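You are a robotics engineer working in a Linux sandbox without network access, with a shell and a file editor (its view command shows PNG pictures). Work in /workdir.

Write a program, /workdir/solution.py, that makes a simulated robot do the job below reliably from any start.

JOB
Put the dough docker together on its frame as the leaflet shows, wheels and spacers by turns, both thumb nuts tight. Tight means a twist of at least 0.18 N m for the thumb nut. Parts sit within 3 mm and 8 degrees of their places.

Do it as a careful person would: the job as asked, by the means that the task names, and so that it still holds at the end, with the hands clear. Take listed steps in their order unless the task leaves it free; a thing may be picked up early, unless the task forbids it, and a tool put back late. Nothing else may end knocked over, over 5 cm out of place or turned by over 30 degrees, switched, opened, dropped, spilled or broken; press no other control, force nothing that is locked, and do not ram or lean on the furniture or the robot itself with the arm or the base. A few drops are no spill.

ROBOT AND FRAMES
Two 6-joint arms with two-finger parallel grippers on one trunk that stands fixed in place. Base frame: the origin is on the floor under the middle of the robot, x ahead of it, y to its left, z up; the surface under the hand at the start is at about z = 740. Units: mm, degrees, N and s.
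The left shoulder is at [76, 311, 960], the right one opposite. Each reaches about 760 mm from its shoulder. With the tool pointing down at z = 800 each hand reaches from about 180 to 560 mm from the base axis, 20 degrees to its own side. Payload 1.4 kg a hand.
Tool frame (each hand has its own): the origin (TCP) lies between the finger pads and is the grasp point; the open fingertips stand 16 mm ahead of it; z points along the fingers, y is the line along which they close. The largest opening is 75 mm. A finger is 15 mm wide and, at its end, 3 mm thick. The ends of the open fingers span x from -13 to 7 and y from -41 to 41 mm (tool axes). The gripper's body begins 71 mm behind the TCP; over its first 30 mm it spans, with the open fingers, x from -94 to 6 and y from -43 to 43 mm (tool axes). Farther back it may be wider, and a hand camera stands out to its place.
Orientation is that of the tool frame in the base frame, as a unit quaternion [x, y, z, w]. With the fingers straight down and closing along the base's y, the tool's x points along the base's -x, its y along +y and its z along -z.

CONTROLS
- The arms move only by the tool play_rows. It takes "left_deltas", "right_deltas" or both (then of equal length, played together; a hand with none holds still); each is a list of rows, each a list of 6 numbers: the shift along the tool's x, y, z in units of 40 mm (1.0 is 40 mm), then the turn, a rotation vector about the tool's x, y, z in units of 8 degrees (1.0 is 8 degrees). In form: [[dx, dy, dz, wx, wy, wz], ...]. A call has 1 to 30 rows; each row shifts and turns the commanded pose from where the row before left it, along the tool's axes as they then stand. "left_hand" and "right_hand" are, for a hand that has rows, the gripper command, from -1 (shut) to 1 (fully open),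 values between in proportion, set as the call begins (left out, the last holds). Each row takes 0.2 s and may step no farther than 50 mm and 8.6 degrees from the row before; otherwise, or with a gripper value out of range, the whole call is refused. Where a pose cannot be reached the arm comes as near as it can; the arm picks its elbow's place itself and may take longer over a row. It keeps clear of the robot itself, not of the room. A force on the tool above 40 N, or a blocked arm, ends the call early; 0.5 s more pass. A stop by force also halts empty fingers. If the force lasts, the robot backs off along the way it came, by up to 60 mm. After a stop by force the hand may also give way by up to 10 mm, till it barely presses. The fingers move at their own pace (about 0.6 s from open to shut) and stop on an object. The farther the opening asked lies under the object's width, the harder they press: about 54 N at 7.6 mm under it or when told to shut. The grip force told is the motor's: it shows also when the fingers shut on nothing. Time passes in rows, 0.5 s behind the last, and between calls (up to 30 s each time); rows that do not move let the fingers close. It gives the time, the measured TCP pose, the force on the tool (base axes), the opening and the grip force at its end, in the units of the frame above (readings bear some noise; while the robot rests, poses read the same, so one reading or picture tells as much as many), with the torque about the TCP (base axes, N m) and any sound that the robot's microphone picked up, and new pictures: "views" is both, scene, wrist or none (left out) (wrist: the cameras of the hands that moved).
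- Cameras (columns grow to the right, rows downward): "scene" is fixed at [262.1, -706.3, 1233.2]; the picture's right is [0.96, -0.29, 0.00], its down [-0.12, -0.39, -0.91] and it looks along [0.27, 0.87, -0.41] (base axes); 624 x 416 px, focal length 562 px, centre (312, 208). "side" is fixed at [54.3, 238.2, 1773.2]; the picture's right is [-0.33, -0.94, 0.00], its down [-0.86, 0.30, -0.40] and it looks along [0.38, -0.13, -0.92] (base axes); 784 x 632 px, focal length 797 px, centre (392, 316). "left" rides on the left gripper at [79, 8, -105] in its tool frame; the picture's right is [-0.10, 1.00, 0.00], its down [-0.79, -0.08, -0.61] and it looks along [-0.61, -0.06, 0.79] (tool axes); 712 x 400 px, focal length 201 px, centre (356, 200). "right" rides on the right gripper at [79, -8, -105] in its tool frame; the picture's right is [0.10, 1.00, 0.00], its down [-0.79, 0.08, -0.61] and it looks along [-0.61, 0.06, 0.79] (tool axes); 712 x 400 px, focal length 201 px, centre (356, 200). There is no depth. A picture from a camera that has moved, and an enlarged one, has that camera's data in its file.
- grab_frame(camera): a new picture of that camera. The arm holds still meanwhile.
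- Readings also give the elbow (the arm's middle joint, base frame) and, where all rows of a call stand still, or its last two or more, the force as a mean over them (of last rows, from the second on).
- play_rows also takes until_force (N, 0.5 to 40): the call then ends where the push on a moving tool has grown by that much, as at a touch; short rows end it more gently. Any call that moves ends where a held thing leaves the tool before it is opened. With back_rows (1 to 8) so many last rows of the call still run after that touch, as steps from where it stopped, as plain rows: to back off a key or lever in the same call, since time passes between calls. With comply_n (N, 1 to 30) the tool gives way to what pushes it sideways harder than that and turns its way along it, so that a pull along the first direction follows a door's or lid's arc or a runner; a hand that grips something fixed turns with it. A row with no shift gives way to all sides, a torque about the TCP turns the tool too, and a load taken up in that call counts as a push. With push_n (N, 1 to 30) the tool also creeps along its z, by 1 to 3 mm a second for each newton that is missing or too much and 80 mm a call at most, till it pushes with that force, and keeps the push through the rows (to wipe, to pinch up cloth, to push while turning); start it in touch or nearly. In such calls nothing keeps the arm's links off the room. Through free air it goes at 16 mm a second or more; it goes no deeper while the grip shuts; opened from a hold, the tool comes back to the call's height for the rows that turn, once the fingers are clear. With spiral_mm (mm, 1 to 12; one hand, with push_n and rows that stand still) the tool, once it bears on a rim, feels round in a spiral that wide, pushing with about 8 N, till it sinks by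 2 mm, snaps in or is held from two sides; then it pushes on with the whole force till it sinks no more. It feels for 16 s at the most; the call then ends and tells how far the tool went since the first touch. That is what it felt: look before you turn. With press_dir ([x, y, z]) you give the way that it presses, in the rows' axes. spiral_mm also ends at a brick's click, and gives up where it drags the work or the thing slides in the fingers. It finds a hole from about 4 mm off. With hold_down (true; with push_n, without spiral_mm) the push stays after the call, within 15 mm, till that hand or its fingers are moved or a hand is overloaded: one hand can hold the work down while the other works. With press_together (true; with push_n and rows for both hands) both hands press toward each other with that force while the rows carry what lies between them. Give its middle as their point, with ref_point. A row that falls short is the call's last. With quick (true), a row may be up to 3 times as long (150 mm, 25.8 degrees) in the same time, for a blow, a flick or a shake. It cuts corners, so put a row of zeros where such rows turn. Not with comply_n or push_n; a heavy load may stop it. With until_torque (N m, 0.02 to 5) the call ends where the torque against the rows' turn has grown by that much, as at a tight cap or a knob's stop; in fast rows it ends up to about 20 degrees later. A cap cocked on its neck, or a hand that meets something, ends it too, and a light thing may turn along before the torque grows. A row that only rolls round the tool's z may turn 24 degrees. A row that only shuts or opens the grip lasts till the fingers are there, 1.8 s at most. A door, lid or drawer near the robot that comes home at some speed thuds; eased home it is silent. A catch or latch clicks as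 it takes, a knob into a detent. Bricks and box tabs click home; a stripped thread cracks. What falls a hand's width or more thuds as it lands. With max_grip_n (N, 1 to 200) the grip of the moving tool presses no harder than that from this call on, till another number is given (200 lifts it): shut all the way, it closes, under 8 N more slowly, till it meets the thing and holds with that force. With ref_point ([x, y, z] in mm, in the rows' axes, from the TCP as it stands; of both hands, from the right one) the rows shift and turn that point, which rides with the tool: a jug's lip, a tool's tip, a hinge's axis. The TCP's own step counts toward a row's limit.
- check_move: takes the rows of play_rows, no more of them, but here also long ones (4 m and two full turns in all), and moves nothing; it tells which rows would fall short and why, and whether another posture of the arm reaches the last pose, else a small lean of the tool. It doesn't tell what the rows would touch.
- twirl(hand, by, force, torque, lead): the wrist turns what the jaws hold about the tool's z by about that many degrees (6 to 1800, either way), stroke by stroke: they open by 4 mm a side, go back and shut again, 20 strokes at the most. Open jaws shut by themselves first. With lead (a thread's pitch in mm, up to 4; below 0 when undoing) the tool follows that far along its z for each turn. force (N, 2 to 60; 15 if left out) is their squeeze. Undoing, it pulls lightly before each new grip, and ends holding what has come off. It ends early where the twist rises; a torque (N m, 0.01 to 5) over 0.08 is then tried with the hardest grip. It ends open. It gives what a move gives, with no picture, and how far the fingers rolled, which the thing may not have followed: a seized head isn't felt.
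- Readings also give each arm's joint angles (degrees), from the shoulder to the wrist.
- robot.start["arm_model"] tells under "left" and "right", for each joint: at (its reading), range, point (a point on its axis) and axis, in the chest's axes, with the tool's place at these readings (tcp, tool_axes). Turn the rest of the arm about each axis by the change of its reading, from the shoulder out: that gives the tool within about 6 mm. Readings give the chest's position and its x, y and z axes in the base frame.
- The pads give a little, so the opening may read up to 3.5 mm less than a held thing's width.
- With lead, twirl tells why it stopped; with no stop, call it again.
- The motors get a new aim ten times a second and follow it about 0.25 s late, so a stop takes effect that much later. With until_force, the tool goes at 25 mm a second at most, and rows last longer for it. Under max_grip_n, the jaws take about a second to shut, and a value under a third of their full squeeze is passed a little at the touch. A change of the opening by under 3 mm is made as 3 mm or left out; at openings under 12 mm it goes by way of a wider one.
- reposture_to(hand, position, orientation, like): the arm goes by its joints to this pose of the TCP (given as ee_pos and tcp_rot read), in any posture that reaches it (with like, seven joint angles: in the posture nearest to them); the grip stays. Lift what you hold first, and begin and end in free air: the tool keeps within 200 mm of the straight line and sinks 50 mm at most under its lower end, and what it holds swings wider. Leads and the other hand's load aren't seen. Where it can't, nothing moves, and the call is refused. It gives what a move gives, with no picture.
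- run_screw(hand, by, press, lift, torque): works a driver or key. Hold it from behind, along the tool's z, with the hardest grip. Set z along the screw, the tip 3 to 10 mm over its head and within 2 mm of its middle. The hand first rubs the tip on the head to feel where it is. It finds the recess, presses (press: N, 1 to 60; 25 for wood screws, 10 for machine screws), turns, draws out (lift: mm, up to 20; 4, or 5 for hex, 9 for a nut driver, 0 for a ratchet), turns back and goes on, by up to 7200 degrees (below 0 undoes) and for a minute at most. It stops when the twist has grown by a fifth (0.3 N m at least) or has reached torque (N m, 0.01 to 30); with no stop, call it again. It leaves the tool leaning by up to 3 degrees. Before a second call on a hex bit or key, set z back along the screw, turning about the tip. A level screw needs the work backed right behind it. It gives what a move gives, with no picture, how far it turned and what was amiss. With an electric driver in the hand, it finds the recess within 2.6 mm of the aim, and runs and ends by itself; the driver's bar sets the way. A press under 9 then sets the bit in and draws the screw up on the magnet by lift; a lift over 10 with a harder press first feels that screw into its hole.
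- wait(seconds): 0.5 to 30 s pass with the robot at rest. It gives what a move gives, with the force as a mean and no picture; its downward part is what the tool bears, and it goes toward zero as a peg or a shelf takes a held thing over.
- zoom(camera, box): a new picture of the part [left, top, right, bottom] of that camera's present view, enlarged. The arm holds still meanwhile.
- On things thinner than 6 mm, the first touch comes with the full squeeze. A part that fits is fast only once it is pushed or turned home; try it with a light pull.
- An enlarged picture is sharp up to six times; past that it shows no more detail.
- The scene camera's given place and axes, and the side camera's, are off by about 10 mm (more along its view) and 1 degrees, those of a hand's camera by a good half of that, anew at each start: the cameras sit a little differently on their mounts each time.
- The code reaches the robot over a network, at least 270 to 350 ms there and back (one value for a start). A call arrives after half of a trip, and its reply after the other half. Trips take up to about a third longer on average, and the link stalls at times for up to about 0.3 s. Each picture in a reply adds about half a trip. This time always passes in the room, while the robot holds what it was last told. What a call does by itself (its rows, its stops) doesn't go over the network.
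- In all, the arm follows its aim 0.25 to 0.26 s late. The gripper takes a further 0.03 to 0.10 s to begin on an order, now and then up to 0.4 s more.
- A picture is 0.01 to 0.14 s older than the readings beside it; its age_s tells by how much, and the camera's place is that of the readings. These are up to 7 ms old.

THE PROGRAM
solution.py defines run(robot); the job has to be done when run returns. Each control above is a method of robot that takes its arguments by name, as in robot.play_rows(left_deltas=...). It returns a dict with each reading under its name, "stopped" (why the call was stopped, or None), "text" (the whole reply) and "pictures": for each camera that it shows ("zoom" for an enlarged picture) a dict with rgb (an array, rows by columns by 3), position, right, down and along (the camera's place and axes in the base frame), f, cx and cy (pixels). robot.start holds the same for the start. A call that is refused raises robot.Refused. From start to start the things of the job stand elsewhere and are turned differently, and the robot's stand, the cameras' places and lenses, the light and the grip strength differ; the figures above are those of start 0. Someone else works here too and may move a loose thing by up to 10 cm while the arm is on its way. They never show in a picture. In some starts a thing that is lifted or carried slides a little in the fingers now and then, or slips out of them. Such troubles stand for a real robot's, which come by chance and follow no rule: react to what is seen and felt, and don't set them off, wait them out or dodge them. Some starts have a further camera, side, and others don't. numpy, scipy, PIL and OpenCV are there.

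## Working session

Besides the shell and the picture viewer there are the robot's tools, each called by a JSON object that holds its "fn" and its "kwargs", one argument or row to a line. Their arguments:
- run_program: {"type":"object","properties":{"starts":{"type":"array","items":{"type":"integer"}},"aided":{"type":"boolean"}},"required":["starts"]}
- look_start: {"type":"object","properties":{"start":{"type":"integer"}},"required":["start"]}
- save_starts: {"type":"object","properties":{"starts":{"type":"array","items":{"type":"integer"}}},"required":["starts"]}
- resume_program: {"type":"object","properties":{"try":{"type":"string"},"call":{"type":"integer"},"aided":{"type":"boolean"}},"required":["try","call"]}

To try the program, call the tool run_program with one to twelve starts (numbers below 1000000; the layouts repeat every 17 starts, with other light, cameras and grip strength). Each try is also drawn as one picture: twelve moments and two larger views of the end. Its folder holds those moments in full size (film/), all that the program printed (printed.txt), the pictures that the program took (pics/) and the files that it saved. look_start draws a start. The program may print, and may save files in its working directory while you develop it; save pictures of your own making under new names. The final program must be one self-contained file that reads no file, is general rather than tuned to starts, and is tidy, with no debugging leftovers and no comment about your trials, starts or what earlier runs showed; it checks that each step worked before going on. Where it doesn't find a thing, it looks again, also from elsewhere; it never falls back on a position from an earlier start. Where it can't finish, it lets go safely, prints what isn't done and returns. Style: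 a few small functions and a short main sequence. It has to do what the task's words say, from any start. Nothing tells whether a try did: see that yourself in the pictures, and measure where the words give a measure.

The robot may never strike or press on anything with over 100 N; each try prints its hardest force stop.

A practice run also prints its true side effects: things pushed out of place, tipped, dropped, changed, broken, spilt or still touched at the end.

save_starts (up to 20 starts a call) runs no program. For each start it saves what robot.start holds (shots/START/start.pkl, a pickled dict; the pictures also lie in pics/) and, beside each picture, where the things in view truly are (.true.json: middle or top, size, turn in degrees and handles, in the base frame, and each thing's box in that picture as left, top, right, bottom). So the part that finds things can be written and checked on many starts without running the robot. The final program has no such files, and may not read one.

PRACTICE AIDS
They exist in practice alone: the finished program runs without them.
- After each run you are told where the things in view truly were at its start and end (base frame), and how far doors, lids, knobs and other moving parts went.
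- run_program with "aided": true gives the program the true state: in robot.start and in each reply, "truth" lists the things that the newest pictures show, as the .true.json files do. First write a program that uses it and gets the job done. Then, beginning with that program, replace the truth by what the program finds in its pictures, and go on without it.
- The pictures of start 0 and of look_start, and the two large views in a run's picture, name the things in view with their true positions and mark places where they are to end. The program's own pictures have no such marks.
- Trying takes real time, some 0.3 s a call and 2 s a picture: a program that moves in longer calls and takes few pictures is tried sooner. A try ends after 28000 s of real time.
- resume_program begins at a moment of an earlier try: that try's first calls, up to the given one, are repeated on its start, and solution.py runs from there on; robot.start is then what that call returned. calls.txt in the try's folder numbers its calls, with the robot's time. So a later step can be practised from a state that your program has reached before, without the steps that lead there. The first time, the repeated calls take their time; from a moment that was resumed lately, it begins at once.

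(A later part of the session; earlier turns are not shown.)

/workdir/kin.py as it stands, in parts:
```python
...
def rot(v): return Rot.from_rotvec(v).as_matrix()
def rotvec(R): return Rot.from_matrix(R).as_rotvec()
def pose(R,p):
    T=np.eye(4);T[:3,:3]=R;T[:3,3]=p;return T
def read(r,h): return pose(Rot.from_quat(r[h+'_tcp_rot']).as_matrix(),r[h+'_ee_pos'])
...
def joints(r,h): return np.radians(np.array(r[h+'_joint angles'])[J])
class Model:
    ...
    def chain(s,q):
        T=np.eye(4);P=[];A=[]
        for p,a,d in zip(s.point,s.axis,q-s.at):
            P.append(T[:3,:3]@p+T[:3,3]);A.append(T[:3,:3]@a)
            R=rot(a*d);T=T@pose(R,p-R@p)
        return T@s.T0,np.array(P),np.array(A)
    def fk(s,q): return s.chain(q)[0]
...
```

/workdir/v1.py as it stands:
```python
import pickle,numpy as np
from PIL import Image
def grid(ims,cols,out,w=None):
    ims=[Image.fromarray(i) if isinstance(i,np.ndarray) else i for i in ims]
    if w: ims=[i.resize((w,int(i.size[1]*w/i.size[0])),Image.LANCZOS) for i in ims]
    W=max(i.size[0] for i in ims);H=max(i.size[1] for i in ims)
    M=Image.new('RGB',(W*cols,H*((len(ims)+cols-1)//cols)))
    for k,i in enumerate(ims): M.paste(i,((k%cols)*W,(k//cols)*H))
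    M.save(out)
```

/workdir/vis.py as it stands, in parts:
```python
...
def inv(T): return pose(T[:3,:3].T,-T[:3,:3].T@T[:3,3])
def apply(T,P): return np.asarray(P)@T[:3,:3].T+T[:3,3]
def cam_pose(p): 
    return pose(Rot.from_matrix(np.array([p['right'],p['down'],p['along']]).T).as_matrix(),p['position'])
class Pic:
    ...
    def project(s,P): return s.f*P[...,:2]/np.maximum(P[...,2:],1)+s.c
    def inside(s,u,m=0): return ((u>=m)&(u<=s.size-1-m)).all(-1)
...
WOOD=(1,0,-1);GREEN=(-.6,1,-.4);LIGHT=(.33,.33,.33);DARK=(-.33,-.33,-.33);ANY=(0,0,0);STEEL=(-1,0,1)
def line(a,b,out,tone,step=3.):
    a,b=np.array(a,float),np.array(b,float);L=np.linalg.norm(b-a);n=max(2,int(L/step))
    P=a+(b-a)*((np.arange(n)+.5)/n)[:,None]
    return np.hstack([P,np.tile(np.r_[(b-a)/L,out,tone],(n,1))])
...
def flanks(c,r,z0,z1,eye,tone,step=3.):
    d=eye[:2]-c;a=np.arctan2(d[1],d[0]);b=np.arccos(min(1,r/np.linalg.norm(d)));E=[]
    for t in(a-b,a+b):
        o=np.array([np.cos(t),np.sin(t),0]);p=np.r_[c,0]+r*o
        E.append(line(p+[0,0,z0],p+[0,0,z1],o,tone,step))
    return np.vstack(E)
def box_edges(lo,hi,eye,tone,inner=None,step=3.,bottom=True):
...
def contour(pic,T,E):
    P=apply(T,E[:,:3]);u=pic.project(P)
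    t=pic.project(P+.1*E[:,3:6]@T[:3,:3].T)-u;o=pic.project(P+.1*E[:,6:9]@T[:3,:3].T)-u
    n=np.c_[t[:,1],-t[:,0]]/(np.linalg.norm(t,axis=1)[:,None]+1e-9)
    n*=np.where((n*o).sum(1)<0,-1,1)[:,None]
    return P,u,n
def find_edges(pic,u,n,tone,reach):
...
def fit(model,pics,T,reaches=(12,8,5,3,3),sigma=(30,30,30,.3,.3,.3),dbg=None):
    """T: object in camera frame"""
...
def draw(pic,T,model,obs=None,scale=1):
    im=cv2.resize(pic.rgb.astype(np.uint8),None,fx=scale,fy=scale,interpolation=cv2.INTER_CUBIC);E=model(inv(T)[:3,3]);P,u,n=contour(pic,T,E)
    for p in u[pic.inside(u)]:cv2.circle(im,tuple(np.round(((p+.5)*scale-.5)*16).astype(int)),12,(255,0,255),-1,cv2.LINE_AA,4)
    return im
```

View /workdir/n2.png

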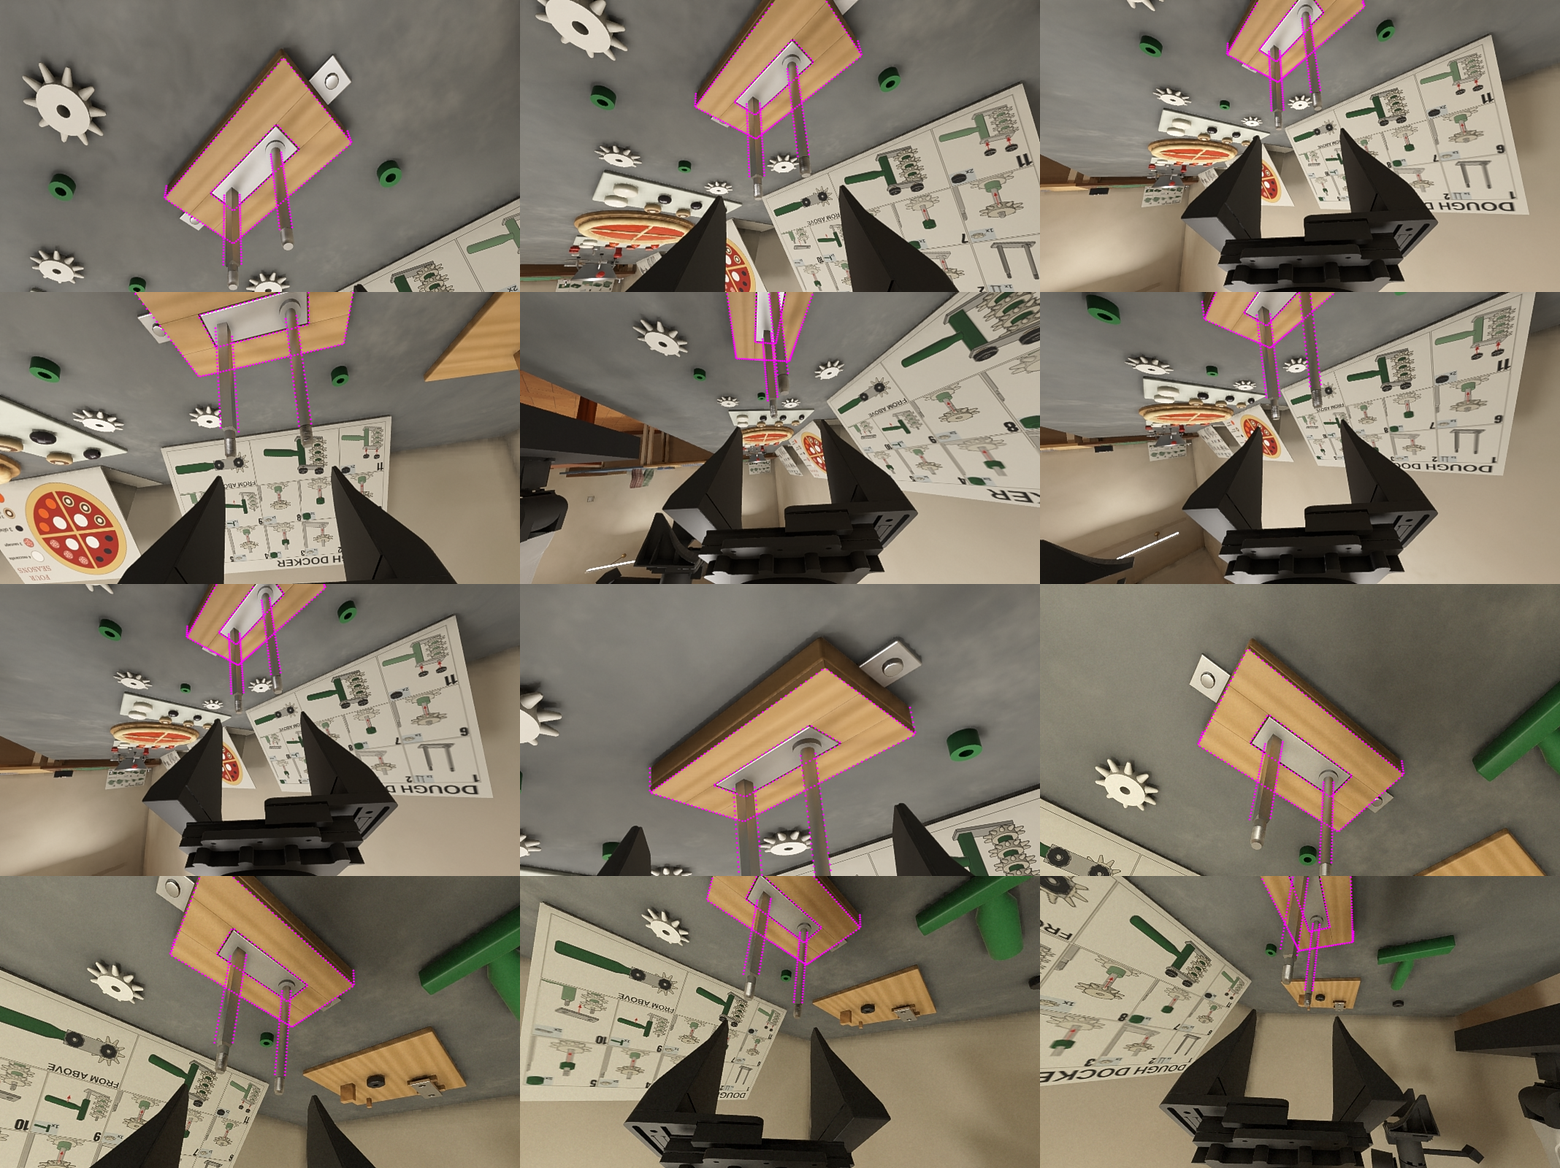

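```bash
cd /workdir; cat > dimfit.py <<'E'
from vis import *
def dimfit(model,DIM,views,free,iters=4,reaches=(3,3),sigma=(30,30,30,.3,.3,.3)):
    """views: list of [pics,T]"""
    for it in range(iters):
        A=np.zeros((len(free),)*2);b=np.zeros(len(free));rr=[]
        for v in views:
            pics=v[0];m=lambda e:model(e,DIM)
            T,q,_=fit(m,pics,v[1],reaches,sigma);v[1]=T
            eye=inv(T)[:3,3];E=model(eye,DIM)
            dE=[]
            for k in free:
                E2=model(eye,{**DIM,k:DIM[k]+1e-5});dE.append((E2[:,:3]-E[:,:3])/1e-5 if E2.shape==E.shape else E[:,:3]*0)
            dE=np.array(dE);Js=[];rs=[];ws=[]
            for pic in pics:
                P,u,n=contour(pic,T,E);ok=pic.inside(u,4)
                if ok.sum()<3:continue
                d,w=find_edges(pic,u[ok],n[ok],E[ok,9:],3);P=P[ok];n=n[ok]
                g=np.c_[n,-(n*P[:,:2]).sum(1)/P[:,2]]*(pic.f/P[:,2:])@T[:3,:3]
                Js.append(np.hstack([g,np.cross(E[ok,:3],g),(dE[:,ok]*g).sum(2).T]));rs.append(d);ws.append(w/(1+(d/1.2)**2)**2)
            Jm=np.vstack(Js);r=np.concatenate(rs);w=np.concatenate(ws)
            H=Jm.T@(Jm*w[:,None]);g=Jm.T@(w*r);H[:6,:6]+=np.diag(1/np.array(sigma)**2.)
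            K=H[6:,:6]@np.linalg.inv(H[:6,:6]);A+=H[6:,6:]-K@H[:6,6:];b+=g[6:]-K@g[:6];rr.append(np.sqrt((w*r*r).sum()/w.sum()))
        x=np.linalg.solve(A+np.eye(len(free))*.5,b)
        for k,dx in zip(free,x):DIM[k]+=dx
        print('rms %.3f'%np.mean(rr),{k:round(float(v),2) for k,v in DIM.items()})
E
cat > d1.py <<'E'
from nestfit import *
from dimfit import dimfit
out=pickle.load(open('nest.pkl','rb'))
DIM=dict(hx=39.6,hy=70.2,nx=39.6,ny=70.2,nz=0.,px=13.5,py=39.5,sp=26.,r=4.,sq=4.7,top=107.,sh=88.,dep=19.,pz=0.)
def nest(eye,d=DIM):
    E=[box_edges([-d['hx'],-d['hy'],-d['dep']],[d['hx'],d['hy'],0],eye,WOOD,None,bottom=False)]
    E[0]=E[0][np.abs(E[0][:,5])<.5]
    for s in(-1,1):
        if s*eye[0]>d['hx']:E.append(line([s*d['nx'],-70,d['nz']],[s*d['nx'],70,d['nz']],[s,0,0],LIGHT))
        if s*eye[1]>d['hy']:E.append(line([-39.5,s*d['ny'],d['nz']],[39.5,s*d['ny'],d['nz']],[0,s,0],LIGHT))
        E.append(line([s*d['px'],-39.1,d['pz']],[s*d['px'],39.1,d['pz']],[s,0,0],STEEL))
        E.append(line([-13,s*d['py'],d['pz']],[13,s*d['py'],d['pz']],[0,s,0],STEEL))
    E.append(flanks(np.array([0,d['sp']]),d['r'],4,d['top']-15,eye,ANY))
    B=box_edges([-d['sq'],-d['sp']-d['sq'],2],[d['sq'],-d['sp']+d['sq'],d['sh']-2],eye,ANY)
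    E.append(B[np.abs(B[:,5])>.9])
    return np.vstack(E)
views=[[[o[0] for o in v['obs']],v['T']] for s in out for v in out[s] if v['q']>.65]
dimfit(nest,DIM,views,['hx','hy','nx','ny','nz','px','py','r','sq','pz'],6)
k=0
for s in out:
    for v in out[s]:
        if v['q']>.65:
            v['T'],_,v['H']=fit(nest,views[k][0],views[k][1],(3,3));k+=1
pickle.dump(out,open('nest2.pkl','wb'))
E
python3 d1.py
cat > kfit.py <<'E'
from vis import *
import pickle,sys
from scipy.optimize import least_squares
np.set_printoptions(precision=2,suppress=True,linewidth=200)
FR={0:(507,40),2:(507,-60),7:(507,-60),11:(557,-10)}
out=pickle.load(open('nest2.pkl','rb'))
def vec(T):return np.r_[T[:3,3],rotvec(T[:3,:3])]
def mat(x):return pose(rot(x[3:]),x[:3])
for s in out:
    st=pickle.load(open(f'runs/004_start{s}/log.pkl','rb'))['start'];N=pose(np.eye(3),[*FR[s],759])
    for h in('left','right'):
        M=Model(st,h);V=[v for v in out[s] if v['h']==h and v['q']>.65]
        for mode in(0,1):
            def pred(x,v):
                q=joints(v['r'],h);Tr=read(v['r'],h);T,P,A=M.chain(q)
                rad=np.linalg.norm(T[:2,3]-P[0,:2])
                dq=x[:6].copy()
                if mode:
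                    c=T[:3,3]-T[:3,2]*120
                    tau=np.array([np.cross(c-p,[0,0,-1])@a for p,a in zip(P,A)])/400
                    dq+=x[12:18]*tau
                return M.fk(q+dq)@inv(T)@Tr@inv(Tr)@v['C']@mat(x[6:12])
            def res(x):
                R=[]
                for v in V:
                    e=vec(inv(v['T'])@inv(pred(x,v))@N);  # in nest frame
                    e[:3]+=np.cross(e[3:],[0,0,60])
                    R+=list(e/np.array([.5,.5,.5,.003,.003,.003]))
                return np.r_[R,x[:6]/.03,x[6:9]/5,x[9:12]/.01,x[12:]/.02]
            r=least_squares(res,np.zeros(18));x=r.x;e=r.fun[:6*len(V)].reshape(-1,6)*np.array([.5,.5,.5,.172,.172,.172])
            print(s,h,mode,'dq',np.degrees(x[:6]),'mount',x[6:9],np.degrees(x[9:12]),'sag',np.degrees(x[12:]),'rms',e.std(0))
            if s==11 and mode==1:print(np.c_[[v['i'] for v in V],e])
E
python3 kfit.py
```

```text
rms 0.381 {'hx': 39.52, 'hy': 70.31, 'nx': 39.48, 'ny': 70.12, 'nz': -0.18, 'px': 13.47, 'py': 39.54, 'sp': 26.0, 'r': 3.93, 'sq': 4.4, 'top': 107.0, 'sh': 88.0, 'dep': 19.0, 'pz': 0.12}
rms 0.348 {'hx': 39.55, 'hy': 70.57, 'nx': 39.72, 'ny': 70.42, 'nz': -0.14, 'px': 13.45, 'py': 39.7, 'sp': 26.0, 'r': 3.92, 'sq': 4.15, 'top': 107.0, 'sh': 88.0, 'dep': 19.0, 'pz': 0.16}
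rms 0.308 {'hx': 39.52, 'hy': 70.77, 'nx': 40.04, 'ny': 70.8, 'nz': -0.05, 'px': 13.43, 'py': 39.86, 'sp': 26.0, 'r': 3.93, 'sq': 4.0, 'top': 107.0, 'sh': 88.0, 'dep': 19.0, 'pz': 0.12}
rms 0.239 {'hx': 39.45, 'hy': 70.78, 'nx': 40.2, 'ny': 70.95, 'nz': 0.04, 'px': 13.38, 'py': 39.9, 'sp': 26.0, 'r': 3.93, 'sq': 3.97, 'top': 107.0, 'sh': 88.0, 'dep': 19.0, 'pz': 0.1}
rms 0.224 {'hx': 39.39, 'hy': 70.78, 'nx': 40.27, 'ny': 71.01, 'nz': 0.08, 'px': 13.34, 'py': 39.91, 'sp': 26.0, 'r': 3.94, 'sq': 3.96, 'top': 107.0, 'sh': 88.0, 'dep': 19.0, 'pz': 0.09}
rms 0.218 {'hx': 39.38, 'hy': 70.77, 'nx': 40.29, 'ny': 71.02, 'nz': 0.09, 'px': 13.32, 'py': 39.91, 'sp': 26.0, 'r': 3.94, 'sq': 3.96, 'top': 107.0, 'sh': 88.0, 'dep': 19.0, 'pz': 0.09}
0 left 0 dq [ 0.88  1.14 -1.05  1.17  3.11 -2.04] mount [-1.    2.32  2.41] [-0.29 -0.    0.33] sag [0. 0. 0. 0. 0. 0.] rms [0.5  0.68 0.81 0.12 0.12 0.09]
0 left 1 dq [ 0.88  1.36 -1.35  1.26  3.14 -2.04] mount [-1.08  1.48  2.52] [-0.32 -0.03  0.32] sag [ 0.   -0.26  0.22  1.2   0.76 -0.01] rms [0.52 0.71 0.61 0.12 0.11 0.09]
0 right 0 dq [ 0.14  0.78 -0.59  0.64  0.11 -2.99] mount [-5.64 -3.24 -0.63] [-0.11  0.05 -0.28] sag [0. 0. 0. 0. 0. 0.] rms [0.74 0.93 0.76 0.13 0.11 0.13]
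0 right 1 dq [ 0.15  0.41 -1.24  0.58  0.12 -3.01] mount [-5.47 -5.15  0.59] [ 0.09  0.06 -0.25] sag [-0.   -0.05  1.21  1.25 -0.36  0.01] rms [0.6  0.84 0.66 0.08 0.11 0.13]
2 left 0 dq [-0.01  0.6   0.01  0.06 -0.41 -2.  ] mount [-1.01  1.54  3.69] [0.09 0.28 0.5 ] sag [0. 0. 0. 0. 0. 0.] rms [0.71 0.89 0.68 0.23 0.14 0.17]
2 left 1 dq [-0.01 -0.56 -0.04 -0.09 -0.4  -2.01] mount [-1.03 -0.37  5.61] [0.39 0.24 0.45] sag [0.   0.5  0.7  1.   0.12 0.01] rms [0.66 0.77 0.59 0.14 0.15 0.17]
2 right 0 dq [ 0.09  0.43  0.24 -0.33  0.28 -3.13] mount [ 3.93 -4.34  1.53] [-0.18  0.12 -0.5 ] sag [0. 0. 0. 0. 0. 0.] rms [0.49 0.9  0.54 0.15 0.09 0.14]
2 right 1 dq [ 0.09 -0.07 -0.17 -0.38  0.29 -3.12] mount [ 3.92 -5.11  2.42] [-0.02  0.16 -0.49] sag [ 0.    0.19  0.93  0.11  0.28 -0.  ] rms [0.42 0.85 0.46 0.1  0.11 0.14]
7 left 0 dq [ 0.34 -0.77  4.46 -6.34  0.73 -0.58] mount [-7.08 13.33 -3.3 ] [1.02 0.05 0.51] sag [0. 0. 0. 0. 0. 0.] rms [3.37 4.23 4.19 0.16 0.16 0.21]
7 left 1 dq [ 0.34 -1.36  4.74 -6.6   0.63 -0.61] mount [-6.84 15.27 -3.37] [1.18 0.14 0.55] sag [ 0.    0.52  0.29 -3.84 -0.99  0.02] rms [3.42 4.29 3.81 0.16 0.25 0.21]
7 right 0 dq [ 0.37 -1.36  2.04 -3.23 -0.63  1.19] mount [ 0.55 -3.22 -4.79] [-0.16 -0.36 -0.1 ] sag [0. 0. 0. 0. 0. 0.] rms [0.94 1.08 1.27 0.23 0.14 0.11]
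7 right 1 dq [ 0.36 -3.48  2.5  -3.44 -0.68  1.2 ] mount [ 0.45 -4.43 -2.21] [ 0.3  -0.35 -0.1 ] sag [-0.    1.35  0.36 -0.13 -1.37  0.02] rms [0.76 0.78 0.8  0.12 0.2  0.1 ]
11 left 0 dq [-1.15  1.93 -1.29  3.2  -0.39  0.9 ] mount [ 0.29  8.17 -3.85] [ 0.47 -0.38 -0.35] sag [0. 0. 0. 0. 0. 0.] rms [0.83 1.05 1.41 0.13 0.16 0.08]
11 left 1 dq [-1.14  2.81 -2.37  3.05 -0.31  0.88] mount [ 0.18  8.38 -4.31] [ 0.38 -0.43 -0.41] sag [ 0.   -0.73  1.62  0.75  1.04  0.  ] rms [0.78 1.1  1.04 0.14 0.14 0.08]
[[ 1.   -0.83 -0.02 -1.34  0.34  0.29 -0.05]
 [ 2.    0.39 -0.08 -0.13  0.06  0.2  -0.07]
 [ 3.    1.64 -2.62 -0.34  0.07 -0.11 -0.24]
 [ 4.   -0.49 -0.21  0.19 -0.11  0.23 -0.16]
 [ 6.    0.39 -0.97 -0.02  0.13  0.2  -0.07]
 [ 7.    0.94  1.24 -0.45 -0.14  0.09 -0.11]
 [ 8.   -0.66  0.93  1.51  0.21 -0.02 -0.27]
 [ 9.    1.02  0.08  2.1   0.15  0.12 -0.16]
 [10.    0.38  0.49  0.44  0.19 -0.04 -0.17]
 [12.   -0.46  1.26 -1.37 -0.03 -0.14 -0.3 ]]
11 right 0 dq [ 0.36  1.26 -1.55  2.44  1.68 -1.95] mount [ 1.85 -1.64 -4.78] [ 0.01  0.17 -0.21] sag [0. 0. 0. 0. 0. 0.] rms [1.34 0.92 1.32 0.19 0.28 0.09]
11 right 1 dq [ 0.36  1.21 -0.54  2.42  1.69 -1.93] mount [ 1.83 -1.42 -5.24] [-0.04  0.18 -0.22] sag [ 0.    0.19 -1.74  1.28  1.24 -0.02] rms [1.29 0.85 1.28 0.2  0.26 0.09]
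[[ 0.   -1.96 -2.1  -2.38 -0.47  0.79 -0.16]
 [ 1.    1.81  0.63  1.37  0.11 -0.12 -0.02]
 [ 2.    0.44 -0.3   0.36  0.06 -0.06 -0.06]
 [ 3.    0.02  0.18 -0.6  -0.09 -0.13  0.08]
 [ 4.    1.56  0.89  0.31  0.16 -0.16  0.11]
 [ 5.   -2.8   0.31 -1.34 -0.06  0.01  0.11]
 [ 6.    0.3   0.29  0.8   0.14 -0.1   0.05]
 [ 7.   -0.55 -0.98 -0.58  0.07 -0.04  0.11]
 [ 8.    0.5   0.47  2.03  0.16 -0.29  0.2 ]
 [ 9.    0.79  1.08  1.6  -0.33  0.03  0.04]
 [10.    0.9  -0.3  -0.46  0.15 -0.09  0.11]
 [12.   -0.51 -0.53 -1.38  0.02 -0.23  0.13]]
```

```bash
cd /workdir; python3 - <<'E'
from vis import *
import pickle
np.set_printoptions(precision=2,suppress=True,linewidth=200)
FR={0:(507,40),2:(507,-60),7:(507,-60),11:(557,-10)}
out=pickle.load(open('nest2.pkl','rb'))
for s,h in((7,'left'),(11,'right')):
    N=pose(np.eye(3),[*FR[s],759])
    for v in out[s]:
        if v['h']!=h:continue
        Ct=N@inv(v['T']);C=v['C'];Tt=Ct@inv(C)@read(v['r'],h)
        print(s,v['i'],'%.2f'%v['q'],Tt[:3,3]-v['r'][h+'_ee_pos'],np.degrees(rotvec(Ct[:3,:3]@C[:3,:3].T)),np.degrees(joints(v['r'],h)), (inv(read(v['r'],h))@C)[:3,3])
E
```

```text
7 0 0.84 [-1.81 -9.53 -3.02] [-0.06 -2.57 -0.43] [38.5 52.9 34.5 72.3 90.  -0.2] [  79.3    8.1 -104.4]
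7 1 0.82 [ -2.81 -11.47   0.16] [-0.04 -2.65 -0.34] [38.5 41.2 71.7 32.3 89.9 -0.1] [  78.78    8.26 -104.62]
7 2 0.80 [-2.11 -9.28  1.15] [ 0.11 -2.43  0.04] [38.8 45.6 65.7 30.8 89.9  0. ] [  78.94    7.96 -104.36]
7 3 0.82 [-1.09 -9.02  0.63] [-0.46 -1.89 -0.25] [ 43.9  48.4  61.1  35.4 115.5  31.8] [  79.25    8.17 -104.08]
7 4 0.61 [-12.59  37.79  -4.09] [-10.66  -6.75  -5.49] [ 33.9  48.2  61.7  35.1  64.8 -31.8] [  79.25    8.08 -104.7 ]
7 5 0.65 [-17.78   9.29  18.41] [-0.38 -2.25 -0.3 ] [38.6 36.  93.1 -3.7 89.7  0. ] [  79.13    8.33 -104.86]
7 6 0.82 [ -3.05 -10.88   1.37] [ 0.23 -2.5  -0.06] [38.7 45.9 65.2 31.1 89.9 -0.2] [  78.98    8.07 -104.65]
7 7 0.80 [-2.58 -7.87  0.46] [-0.03 -2.56 -0.18] [ 38.7  24.9 107.1  13.3  90.   -0.2] [  79.18    7.69 -104.48]
7 8 0.75 [-2.02 -8.87 -2.62] [-0.24 -2.67 -0.61] [38.7 31.4 99.1 29.6 90.3 -0.2] [  78.89    8.81 -104.91]
7 9 0.73 [-2.46 -7.49 -2.64] [ 0.82 -3.15 -0.76] [ 24.3  31.   82.3  52.   76.4 -42.7] [  79.28    8.2  -104.56]
7 10 0.87 [ -1.8  -11.02  -0.89] [-0.81 -2.   -0.49] [ 49.2  32.1  83.3  39.  106.7  31.3] [  79.11    7.74 -104.59]
7 12 0.78 [-2.83 -9.78 -1.33] [-0.13 -2.79 -0.62] [ 39.2   8.4 116.5  25.3  90.5   0.4] [  79.03    8.4  -104.92]
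11 0 0.85 [-9.32 -7.73 -5.75] [-3.6   1.59  1.73] [29.9 53.9 32.2 73.  90.1  0.2] [  79.02   -7.22 -105.27]
11 1 0.85 [-5.58 -5.11 -4.99] [-3.26  0.44  1.23] [30.  41.6 70.1 33.1 90.   0. ] [  79.     -7.66 -105.46]
11 2 0.86 [-7.09 -5.95 -6.88] [-3.34  0.48  1.08] [30.  46.1 64.5 31.6 89.9 -0.2] [  78.81   -7.29 -105.11]
11 3 0.82 [-5.11 -7.14 -9.28] [-2.88 -0.09  1.18] [ 25.4  48.6  60.5  35.8  64.8 -31.9] [  78.83   -7.5  -105.12]
11 4 0.77 [-6.99 -2.05 -6.14] [-3.71  0.92  1.18] [ 35.2  48.8  60.2  36.  115.4  31.9] [  78.72   -7.55 -105.45]
11 5 0.83 [ -7.74  -3.75 -11.52] [-3.59  0.51  0.44] [30.4 36.2 92.3 -3.  90.2  0.3] [  78.67   -7.63 -104.99]
11 6 0.85 [-7.2  -5.47 -6.53] [-3.28  0.41  1.17] [30.5 46.  64.9 30.9 90.2  0.1] [  78.78   -7.45 -105.39]
11 7 0.79 [-6.55 -6.94 -5.79] [-3.34  0.56  1.39] [ 30.5  25.  106.7  13.6  90.1   0.1] [  78.69   -7.42 -105.27]
11 8 0.75 [-6.21 -6.46 -1.4 ] [-3.    0.49  2.09] [30.3 31.2 99.5 28.9 90.1  0. ] [  78.82   -7.21 -105.37]
11 9 0.68 [-4.82 -6.04  0.81] [-2.78  1.07  2.11] [ 15.6  31.3  81.8  52.   76.1 -42.8] [  78.78   -7.46 -105.21]
11 10 0.84 [-6.06 -4.71 -3.91] [-3.54  0.45  1.68] [ 40.4  32.   82.9  39.4 106.7  31.4] [  78.93   -7.44 -105.37]
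11 12 0.77 [-6.13 -6.87 -3.85] [-3.27  0.38  1.64] [ 30.2   8.7 116.4  25.4  90.2   0.2] [  79.11   -7.34 -105.15]
```

```bash
cd /workdir; python3 -c "
from v1 import *
import cv2
L=pickle.load(open('runs/004_start2/log.pkl','rb'))['log']
R=[l for l in L if l['h']=='right' and l['i']=='g']
ims=[]
for l,(a,b) in zip(R[:1]+R[:1]+R[2:3]+R[3:],[(100,260),(420,580),(260,420),(265,425)]):
    im=l['zoom']['rgb'][110:290,a:b].astype(float)/255
    im=(im**0.5*255).astype(np.uint8);im=cv2.resize(im,None,fx=4,fy=4,interpolation=cv2.INTER_CUBIC)
    for x in range(0,640,80):cv2.putText(im,str(a+x//4),(x,12),0,.4,(255,0,0));cv2.line(im,(x,14),(x,22),(255,0,0))
    for y in range(0,720,80):cv2.putText(im,str(110+y//4),(0,y+4),0,.4,(255,0,0));cv2.line(im,(26,y),(36,y),(255,0,0))
    ims.append(im)
grid(ims,2,'a.png');print({k:v for k,v in R[0]['zoom'].items() if k!='rgb'})
"
```

```text
{'position': array([ 228.6, -217.7,  953.3]), 'right': array([-0.5459,  0.8363, -0.0507]), 'down': array([0.2936, 0.2476, 0.9233]), 'along': array([ 0.7847,  0.4891, -0.3807]), 'f': 475.9, 'cx': 356.0, 'cy': 165.7, 'age_s': 0.08}
```

View /workdir/a.png

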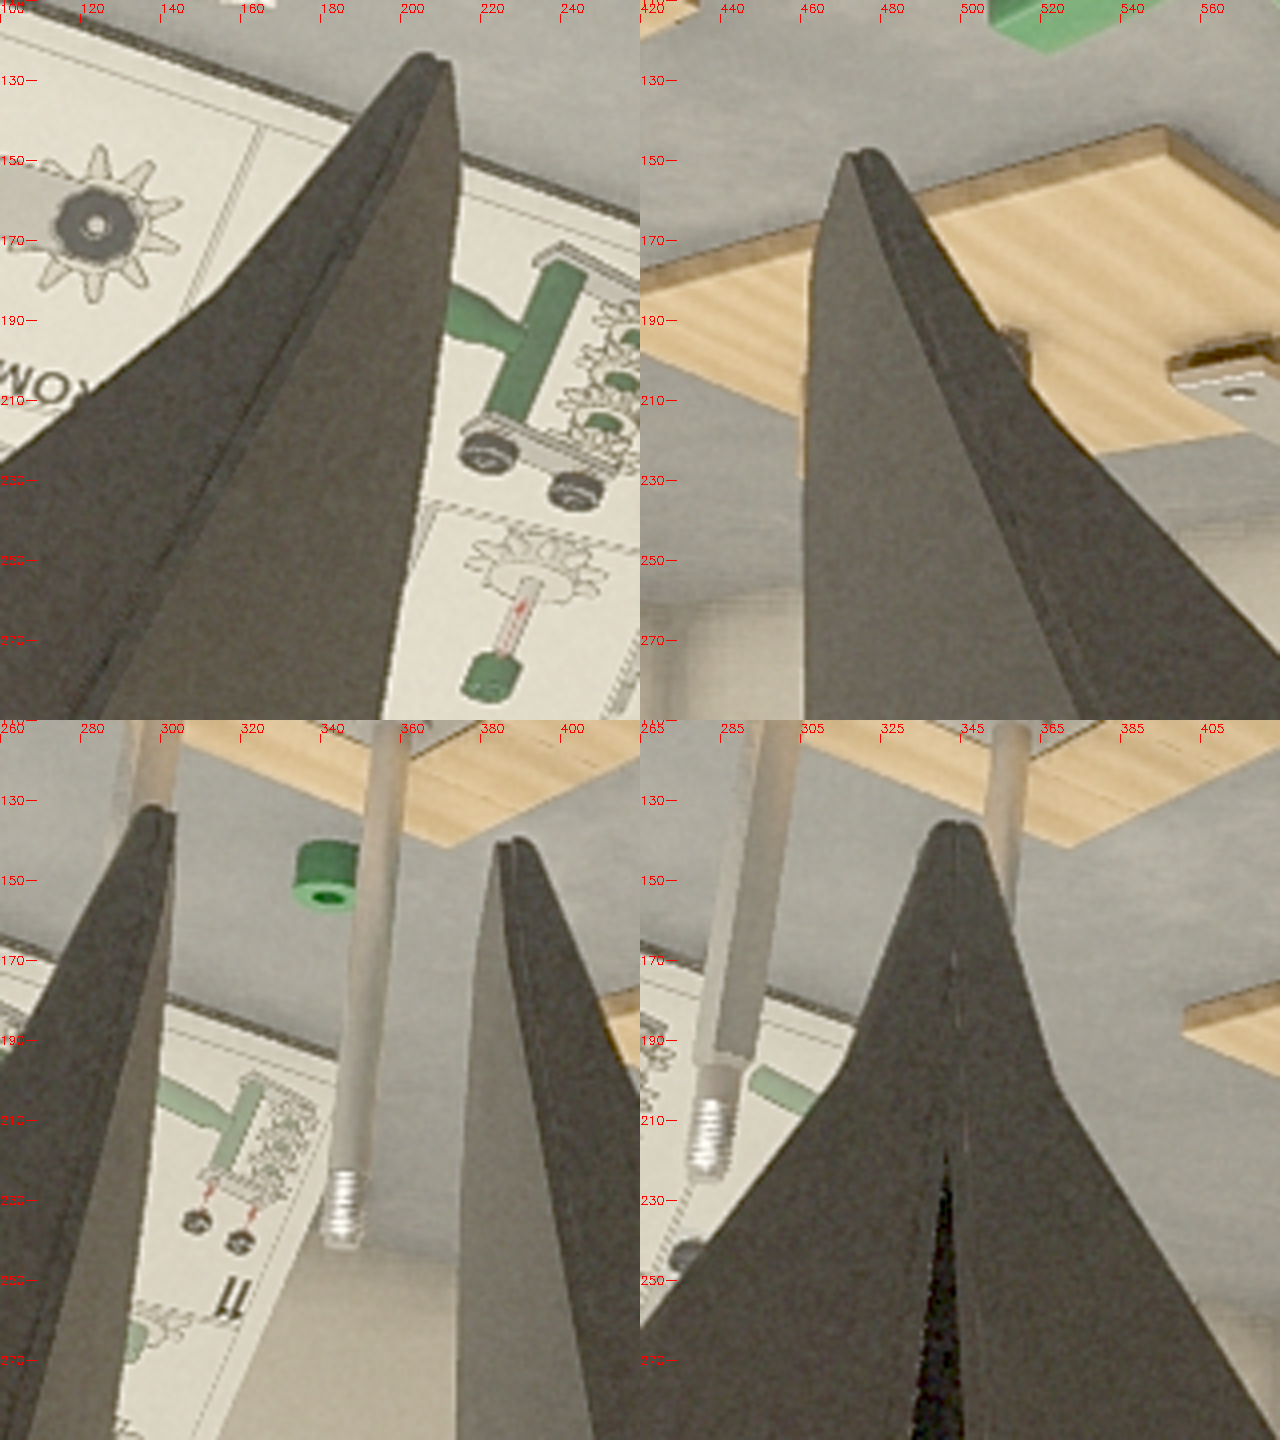

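```bash
cd /workdir; cat > d2.py <<'E'
from vis import *
from v1 import *
from dimfit import dimfit
from scipy.optimize import least_squares
np.set_printoptions(precision=2,suppress=True,linewidth=200)
def mat(x):return pose(rot(np.radians(x[3:])),x[:3])
MOUNT={(0,'left'):[-1,2.32,2.41,-.29,0,.33],(0,'right'):[-5.64,-3.24,-.63,-.11,.05,-.28],(2,'left'):[-1.01,1.54,3.69,.09,.28,.5],(2,'right'):[3.93,-4.34,1.53,-.18,.12,-.5],(7,'right'):[.55,-3.22,-4.79,-.16,-.36,-.1],(11,'left'):[.29,8.17,-3.85,.47,-.38,-.35],(11,'right'):[1.85,-1.64,-4.78,0,.17,-.21]}
L=pickle.load(open('runs/004_start2/log.pkl','rb'))['log']
l=[l for l in L if l['h']=='right' and l['i']=='g'][0]
C=inv(read(l['r'],'right'))@cam_pose(l['zoom'])@mat(MOUNT[2,'right']);z=Pic(l['zoom'])
print(C)
for n,a,b in[('A',(212,126),(472,149)),("A'",(205,124),(479,148)),('K',(154,184),(524,218)),('F',(215,156),(462,181))]:
    def res(x):return np.r_[z.project(apply(inv(C),[x[0],x[3]-x[1],x[2]]))-a,z.project(apply(inv(C),[x[0],x[3]+x[1],x[2]]))-b]
    r=least_squares(res,[0,38,10,0]);print(n,r.x,r.fun)
def on_y(u,y):
    d=C[:3,:3]@np.r_[(np.array(u)-z.c)/z.f,1];return C[:3,3]+d*(y-C[1,3])/d[1]
print('far edge',[on_y(u,-37.5) for u in[(212,126),(215,156),(205,230),(196,290),(178,398)]],[on_y(u,37.5) for u in[(472,149),(462,181),(461,230),(461,290),(462,398)]])
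print('near edge',[on_y(u,-37.5) for u in[(212,126),(180,195),(131,290)]],[on_y(u,37.5) for u in[(472,149),(500,222),(529,290)]])
E
python3 d2.py
```

```text
[[   0.11   -0.78   -0.61   81.97]
 [   0.99    0.08    0.06   -3.84]
 [   0.     -0.62    0.79 -101.54]
 [   0.      0.      0.      1.  ]]
A [-704.56  378.86 1036.55   45.49] [-0.    0.04  0.   -0.05]
A' [-86.06  85.66 143.22   6.82] [ 0.01 -0.1  -0.01  0.1 ]
K [-443.59  304.36  476.48   31.7 ] [-0.18  2.22  0.19 -2.33]
F [-177.3   108.85  225.63   10.11] [-0.18  2.09  0.18 -2.16]
far edge [array([  1.64, -37.5 ,  14.72]), array([ -9.48, -37.5 ,  14.89]), array([-23.96, -37.5 ,  -2.4 ]), array([-34.17, -37.5 , -16.26]), array([-49.1, -37.5, -39.9])] [array([ 6.02, 37.5 ,  8.33]), array([-5.83, 37.5 ,  8.21]), array([-15.19,  37.5 ,  -3.08]), array([-25.16,  37.5 , -16.95]), array([-40.65,  37.5 , -40.04])]
near edge [array([  1.64, -37.5 ,  14.72]), array([  2.74, -37.5 , -16.76]), array([  5.74, -37.5 , -46.51])] [array([ 6.02, 37.5 ,  8.33]), array([  7.91,  37.5 , -22.9 ]), array([ 10.17,  37.5 , -43.73])]
```

```bash
cd /workdir; cat >> d2.py <<'E'
def seg(a,b,o,n):
    a,b=np.array(a,float),np.array(b,float);P=a+(b-a)*((np.arange(n)+.5)/n)[:,None]
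    return np.hstack([P,np.tile(np.r_[(b-a)/np.linalg.norm(b-a),o,DARK],(n,1))])
def fingers(d,w):
    xa,za,t0,xk,tk,zk,xb,tb,xf,zf,xg,xo=d;E=[]
    for s in(-1,1):
        y=lambda t:s*(w/2+t)
        E+=[seg([xa,y(.3),za],[xa,y(t0-.6),za],[1,0,1],4),seg([xo,y(t0),za-1],[xk,y(tk),zk],[0,s,0],16),seg([xk,y(tk),zk],[xb,y(tb),-35],[0,s,0],20)]
        if w>45:E+=[seg([xa-1,y(0),za],[xf+1,y(0),zf],[0,-s,0],8),seg([xf,y(0),zf],[xg,y(0),-25],[0,-s,0],24)]
    return np.vstack(E)
d=np.array([4,11.5,2.7,5,6,-12,6,18,-7.5,11.5,-33,4]);V=[]
for (s,h),m in MOUNT.items():
    L=pickle.load(open(f'runs/004_start{s}/log.pkl','rb'))['log'];G=[l for l in L if l['h']==h and l['i']=='g']
    Cs=[inv(read(l['r'],h))@cam_pose(l['pic']) for l in L if l['h']==h and 'pic' in l]
    C0=pose(Rot.from_matrix([c[:3,:3] for c in Cs]).mean().as_matrix(),np.mean([c[:3,3] for c in Cs],0))
    V.append(dict(T0=inv(C0@mat(m)),C0=C0,x=np.zeros(6),p=[(Pic(l['zoom']),l['r'][h+'_grip_width']) for l in G]))
for reach in(25,16,10,8,5,3,3):
    obs=[]
    for k,v in enumerate(V):
        for pic,w in v['p']:
            E=fingers(d,w);P,u,n=contour(pic,v['T0']@mat(v['x']),E);dd,ww=find_edges(pic,u,n,E[:,9:],reach);obs.append((k,pic,w,u+dd[:,None]*n,n,ww*pic.inside(u,5)))
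    def res(x):
        R=[((m-pic.project(apply(V[k]['T0']@mat(x[12+6*k:18+6*k]),fingers(x[:12],w)[:,:3])))*n).sum(1)*ww for k,pic,w,m,n,ww in obs]
        return np.r_[np.concatenate(R),(x[12:].reshape(-1,6)/[2,2,2,.4,.4,.4]).ravel(),(x[:12]-d)/10]
    r=least_squares(res,np.r_[d,np.concatenate([v['x'] for v in V])],loss='soft_l1',f_scale=1,max_nfev=12);d=r.x[:12]
    for k,v in enumerate(V):v['x']=r.x[12+6*k:18+6*k]
    print(reach,d,np.median(np.abs(r.fun)))
for v in V:print(v['x'],v['C0'][:3,3])
v=V[3];grid([draw(p,v['T0']@mat(v['x']),lambda e:fingers(d,w)) for p,w in v['p']],2,'a.png')
E
python3 d2.py | tail -14
```

```text
25 [  3.86  12.49   1.74   6.08   6.35 -15.54   7.15  12.87  -8.85  12.05 -34.31   5.7 ] 0.731557028304215
16 [  3.76  13.79   1.56   6.17   6.65 -15.96   6.83  14.01  -8.8   13.57 -35.15   5.75] 0.6460681032319544
10 [  3.72  13.56   1.53   6.23   6.66 -16.43   6.74  14.09  -8.77  13.37 -34.93   5.75] 0.6537804510831822
8 [  3.72  13.54   1.53   6.25   6.66 -16.49   6.71  14.08  -8.69  13.37 -34.96   5.74] 0.6508859438167736
5 [  3.73  13.53   1.53   6.25   6.67 -16.52   6.7   14.09  -8.67  13.34 -34.94   5.74] 0.6389575545648603
3 [  3.71  13.55   1.53   6.26   6.66 -16.52   6.72  14.06  -8.63  13.33 -34.96   5.73] 0.6285767654424431
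3 [  3.71  13.55   1.53   6.26   6.66 -16.53   6.72  14.06  -8.63  13.34 -34.96   5.73] 0.6259199656007248
[-1.45 -0.76  0.71 -0.22  0.2   0.66] [  78.83    7.71 -104.53]
[ 1.05 -0.5   1.3  -0.2  -0.08 -0.5 ] [  78.57   -7.49 -105.27]
[ 0.48  0.54 -0.59 -0.36 -0.09  0.22] [  79.14    8.25 -104.63]
[ 0.2   0.8  -1.26  0.05 -0.25 -0.08] [  79.06   -7.41 -105.34]
[ 4.01  0.78 -3.74 -0.02 -0.23  0.06] [  78.87   -7.37 -105.42]
[-4.92  0.53  0.13  0.39  0.68 -0.28] [  79.      8.02 -104.71]
[-0.35 -0.93  2.46  0.13  0.06 -0.78] [  78.85   -7.43 -105.26]
```

View /workdir/a.png

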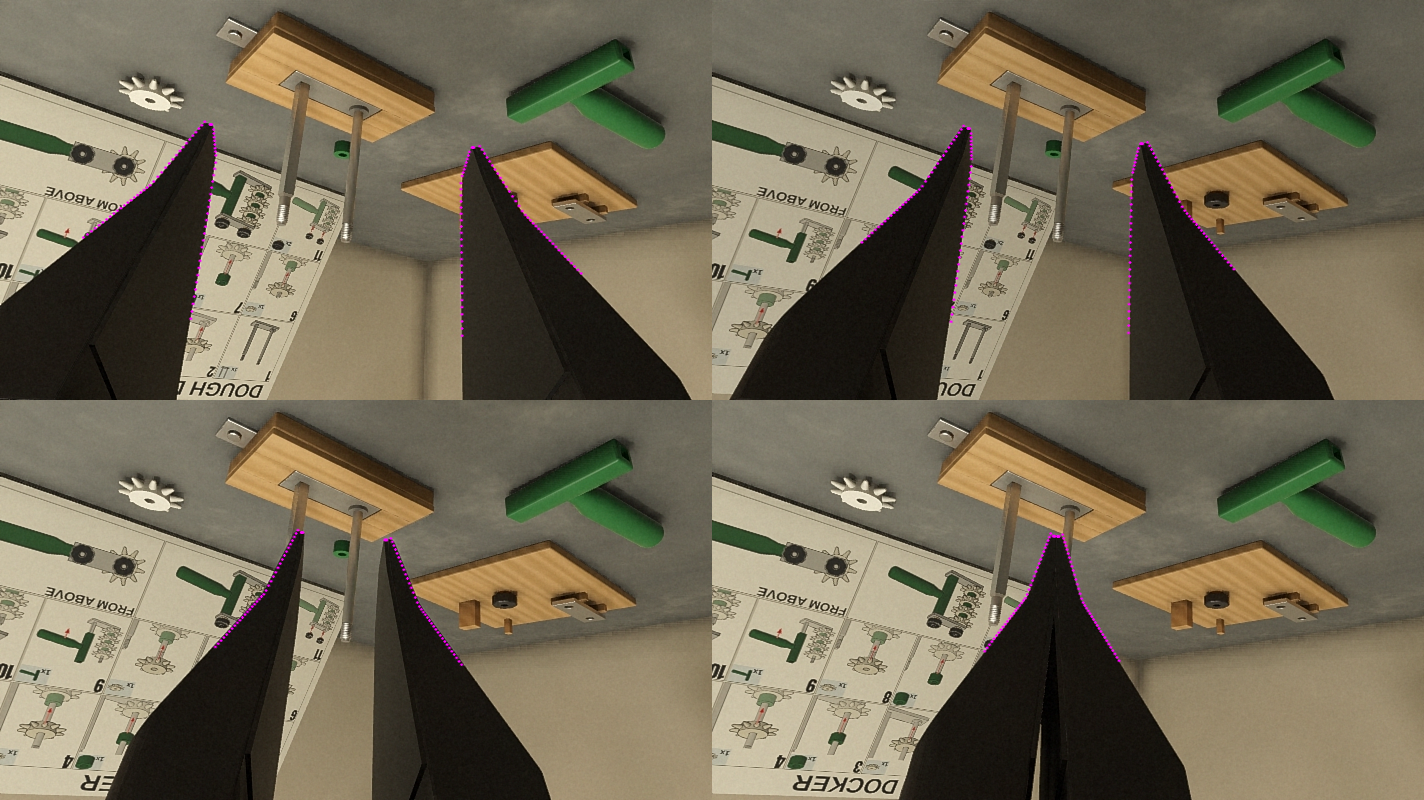

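```bash
cd /workdir; python3 - <<'E'
s=open('d2.py').read()
s=s.replace("xa,za,t0,xk,tk,zk,xb,tb,xf,zf,xg,xo=d;E=[]","xa,za,t0,xk,tk,zk,xb,tb,xf,zf,xg,xo,yg,w1,w2,w3=d;E=[];w=w+(0 if w>70 else w1 if w>40 else w2 if w>10 else w3)")
s=s.replace("[xg,y(0),-25]","[xg,y(yg),-25]").replace("-33,4])","-33,4,0,0,0,0])").replace("12+6*k:18+6*k","16+6*k:22+6*k").replace("x[:12]","x[:16]").replace("x[12:]","x[16:]")
s=s.replace("[xa,y(t0-.6),za]","[xa,y(2),za]").replace("[xo,y(t0),za-1]","[5,y(t0),10]")
s+='''
for (k,pic,w,m,n,ww) in obs[12:16]:
    print(w,np.round(((m-pic.project(apply(V[k]['T0']@mat(V[k]['x']),fingers(d,w)[:,:3])))*n).sum(1)[::3],1))
'''
open('d2.py','w').write(s)
E
python3 d2.py | tail -18
```

```text
10 [  5.04  13.6    3.48   5.28   7.6  -13.65   5.61  16.31  -8.    13.28 -40.65   4.     1.46  -0.1   -0.08  -2.22] 0.10322018044933343
8 [  5.08  13.53   3.49   5.3    7.62 -13.72   5.62  16.33  -7.9   13.21 -40.6    4.     1.45  -0.11  -0.1   -2.24] 0.09602942575554374
5 [  5.06  13.56   3.49   5.3    7.62 -13.74   5.61  16.33  -7.88  13.19 -40.58   4.     1.44  -0.11  -0.09  -2.23] 0.09209022531244107
3 [  5.06  13.57   3.49   5.29   7.62 -13.73   5.6   16.33  -7.86  13.17 -40.67   4.     1.47  -0.12  -0.1   -2.24] 0.0892967686280331
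3 [  5.06  13.57   3.49   5.29   7.62 -13.72   5.6   16.34  -7.86  13.17 -40.66   4.     1.47  -0.12  -0.1   -2.24] 0.09095612953373898
[-2.55 -0.91  0.71 -0.39  0.21  0.65] [  78.83    7.71 -104.53]
[-0.06 -0.25  1.21  0.08 -0.12 -0.42] [  78.57   -7.49 -105.27]
[-0.57  0.41 -0.68 -0.52 -0.18  0.21] [  79.14    8.25 -104.63]
[-0.99  0.89 -1.27  0.16 -0.13 -0.05] [  79.06   -7.41 -105.34]
[ 2.88  0.94 -3.78  0.18 -0.22  0.12] [  78.87   -7.37 -105.42]
[-6.09  0.4   0.18  0.19  0.57 -0.35] [  79.      8.02 -104.71]
[-1.57 -0.84  2.55  0.22  0.05 -0.77] [  78.85   -7.43 -105.26]
74.9 [-1.   0.5  0.1  0.   0.  -0.  -0.   0.  -0.1 -0.  -0.  -0.1  2.3 -0.1 -0.1  2.4 -1.  -0.3  0.3  0.5  0.3  0.1  0.2 -0.4 -1.1  0.3  0.2  0.1  0.1  1.1 -0.   0.   0.1  0.   0.  -0.1 -0.  -0.1  0.1
  0.3 -1.2  0.3  0.   0.8  0.3  0.2  0.1 -0.3]
49.0 [-0.9  0.4  0.1  0.   0.1  0.  -0.2 -0.1 -0.1 -0.   0.   0.1 -0.  -0.  -0.1  0.  -0.8 -0.   0.2  0.9  0.4  0.2 -0.2 -0.1 -1.1  0.3  0.1  0.   0.1 -0.1 -0.   0.1  0.   0.1  0.1 -0.  -0.  -0.  -0.1
  0.1 -0.9  0.   0.7  0.8  0.7  0.2 -0.1 -0.2]
23.1 [-0.9  0.5 -0.1 -0.  -0.  -0.1 -0.1 -0.3  0.8  0.1 -0.  -0.1 -0.  -0.   0.1 -0.  -0.   0.  -0.1 -0.1  0.1 -0.1 -0.1 -0.  -0.   0.1 -0. ]
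0.0 [ 0.4  0.5  0.1  0.1  0.1  0.1  0.2 -0.1 -0.1 -0.1 -0.  -0.  -0.2  0.1  0.3 -0.1  0.2  0.1  0.1  0.   0.1 -0.1 -0.1 -0.1 -0.   0.1  0.1]
```

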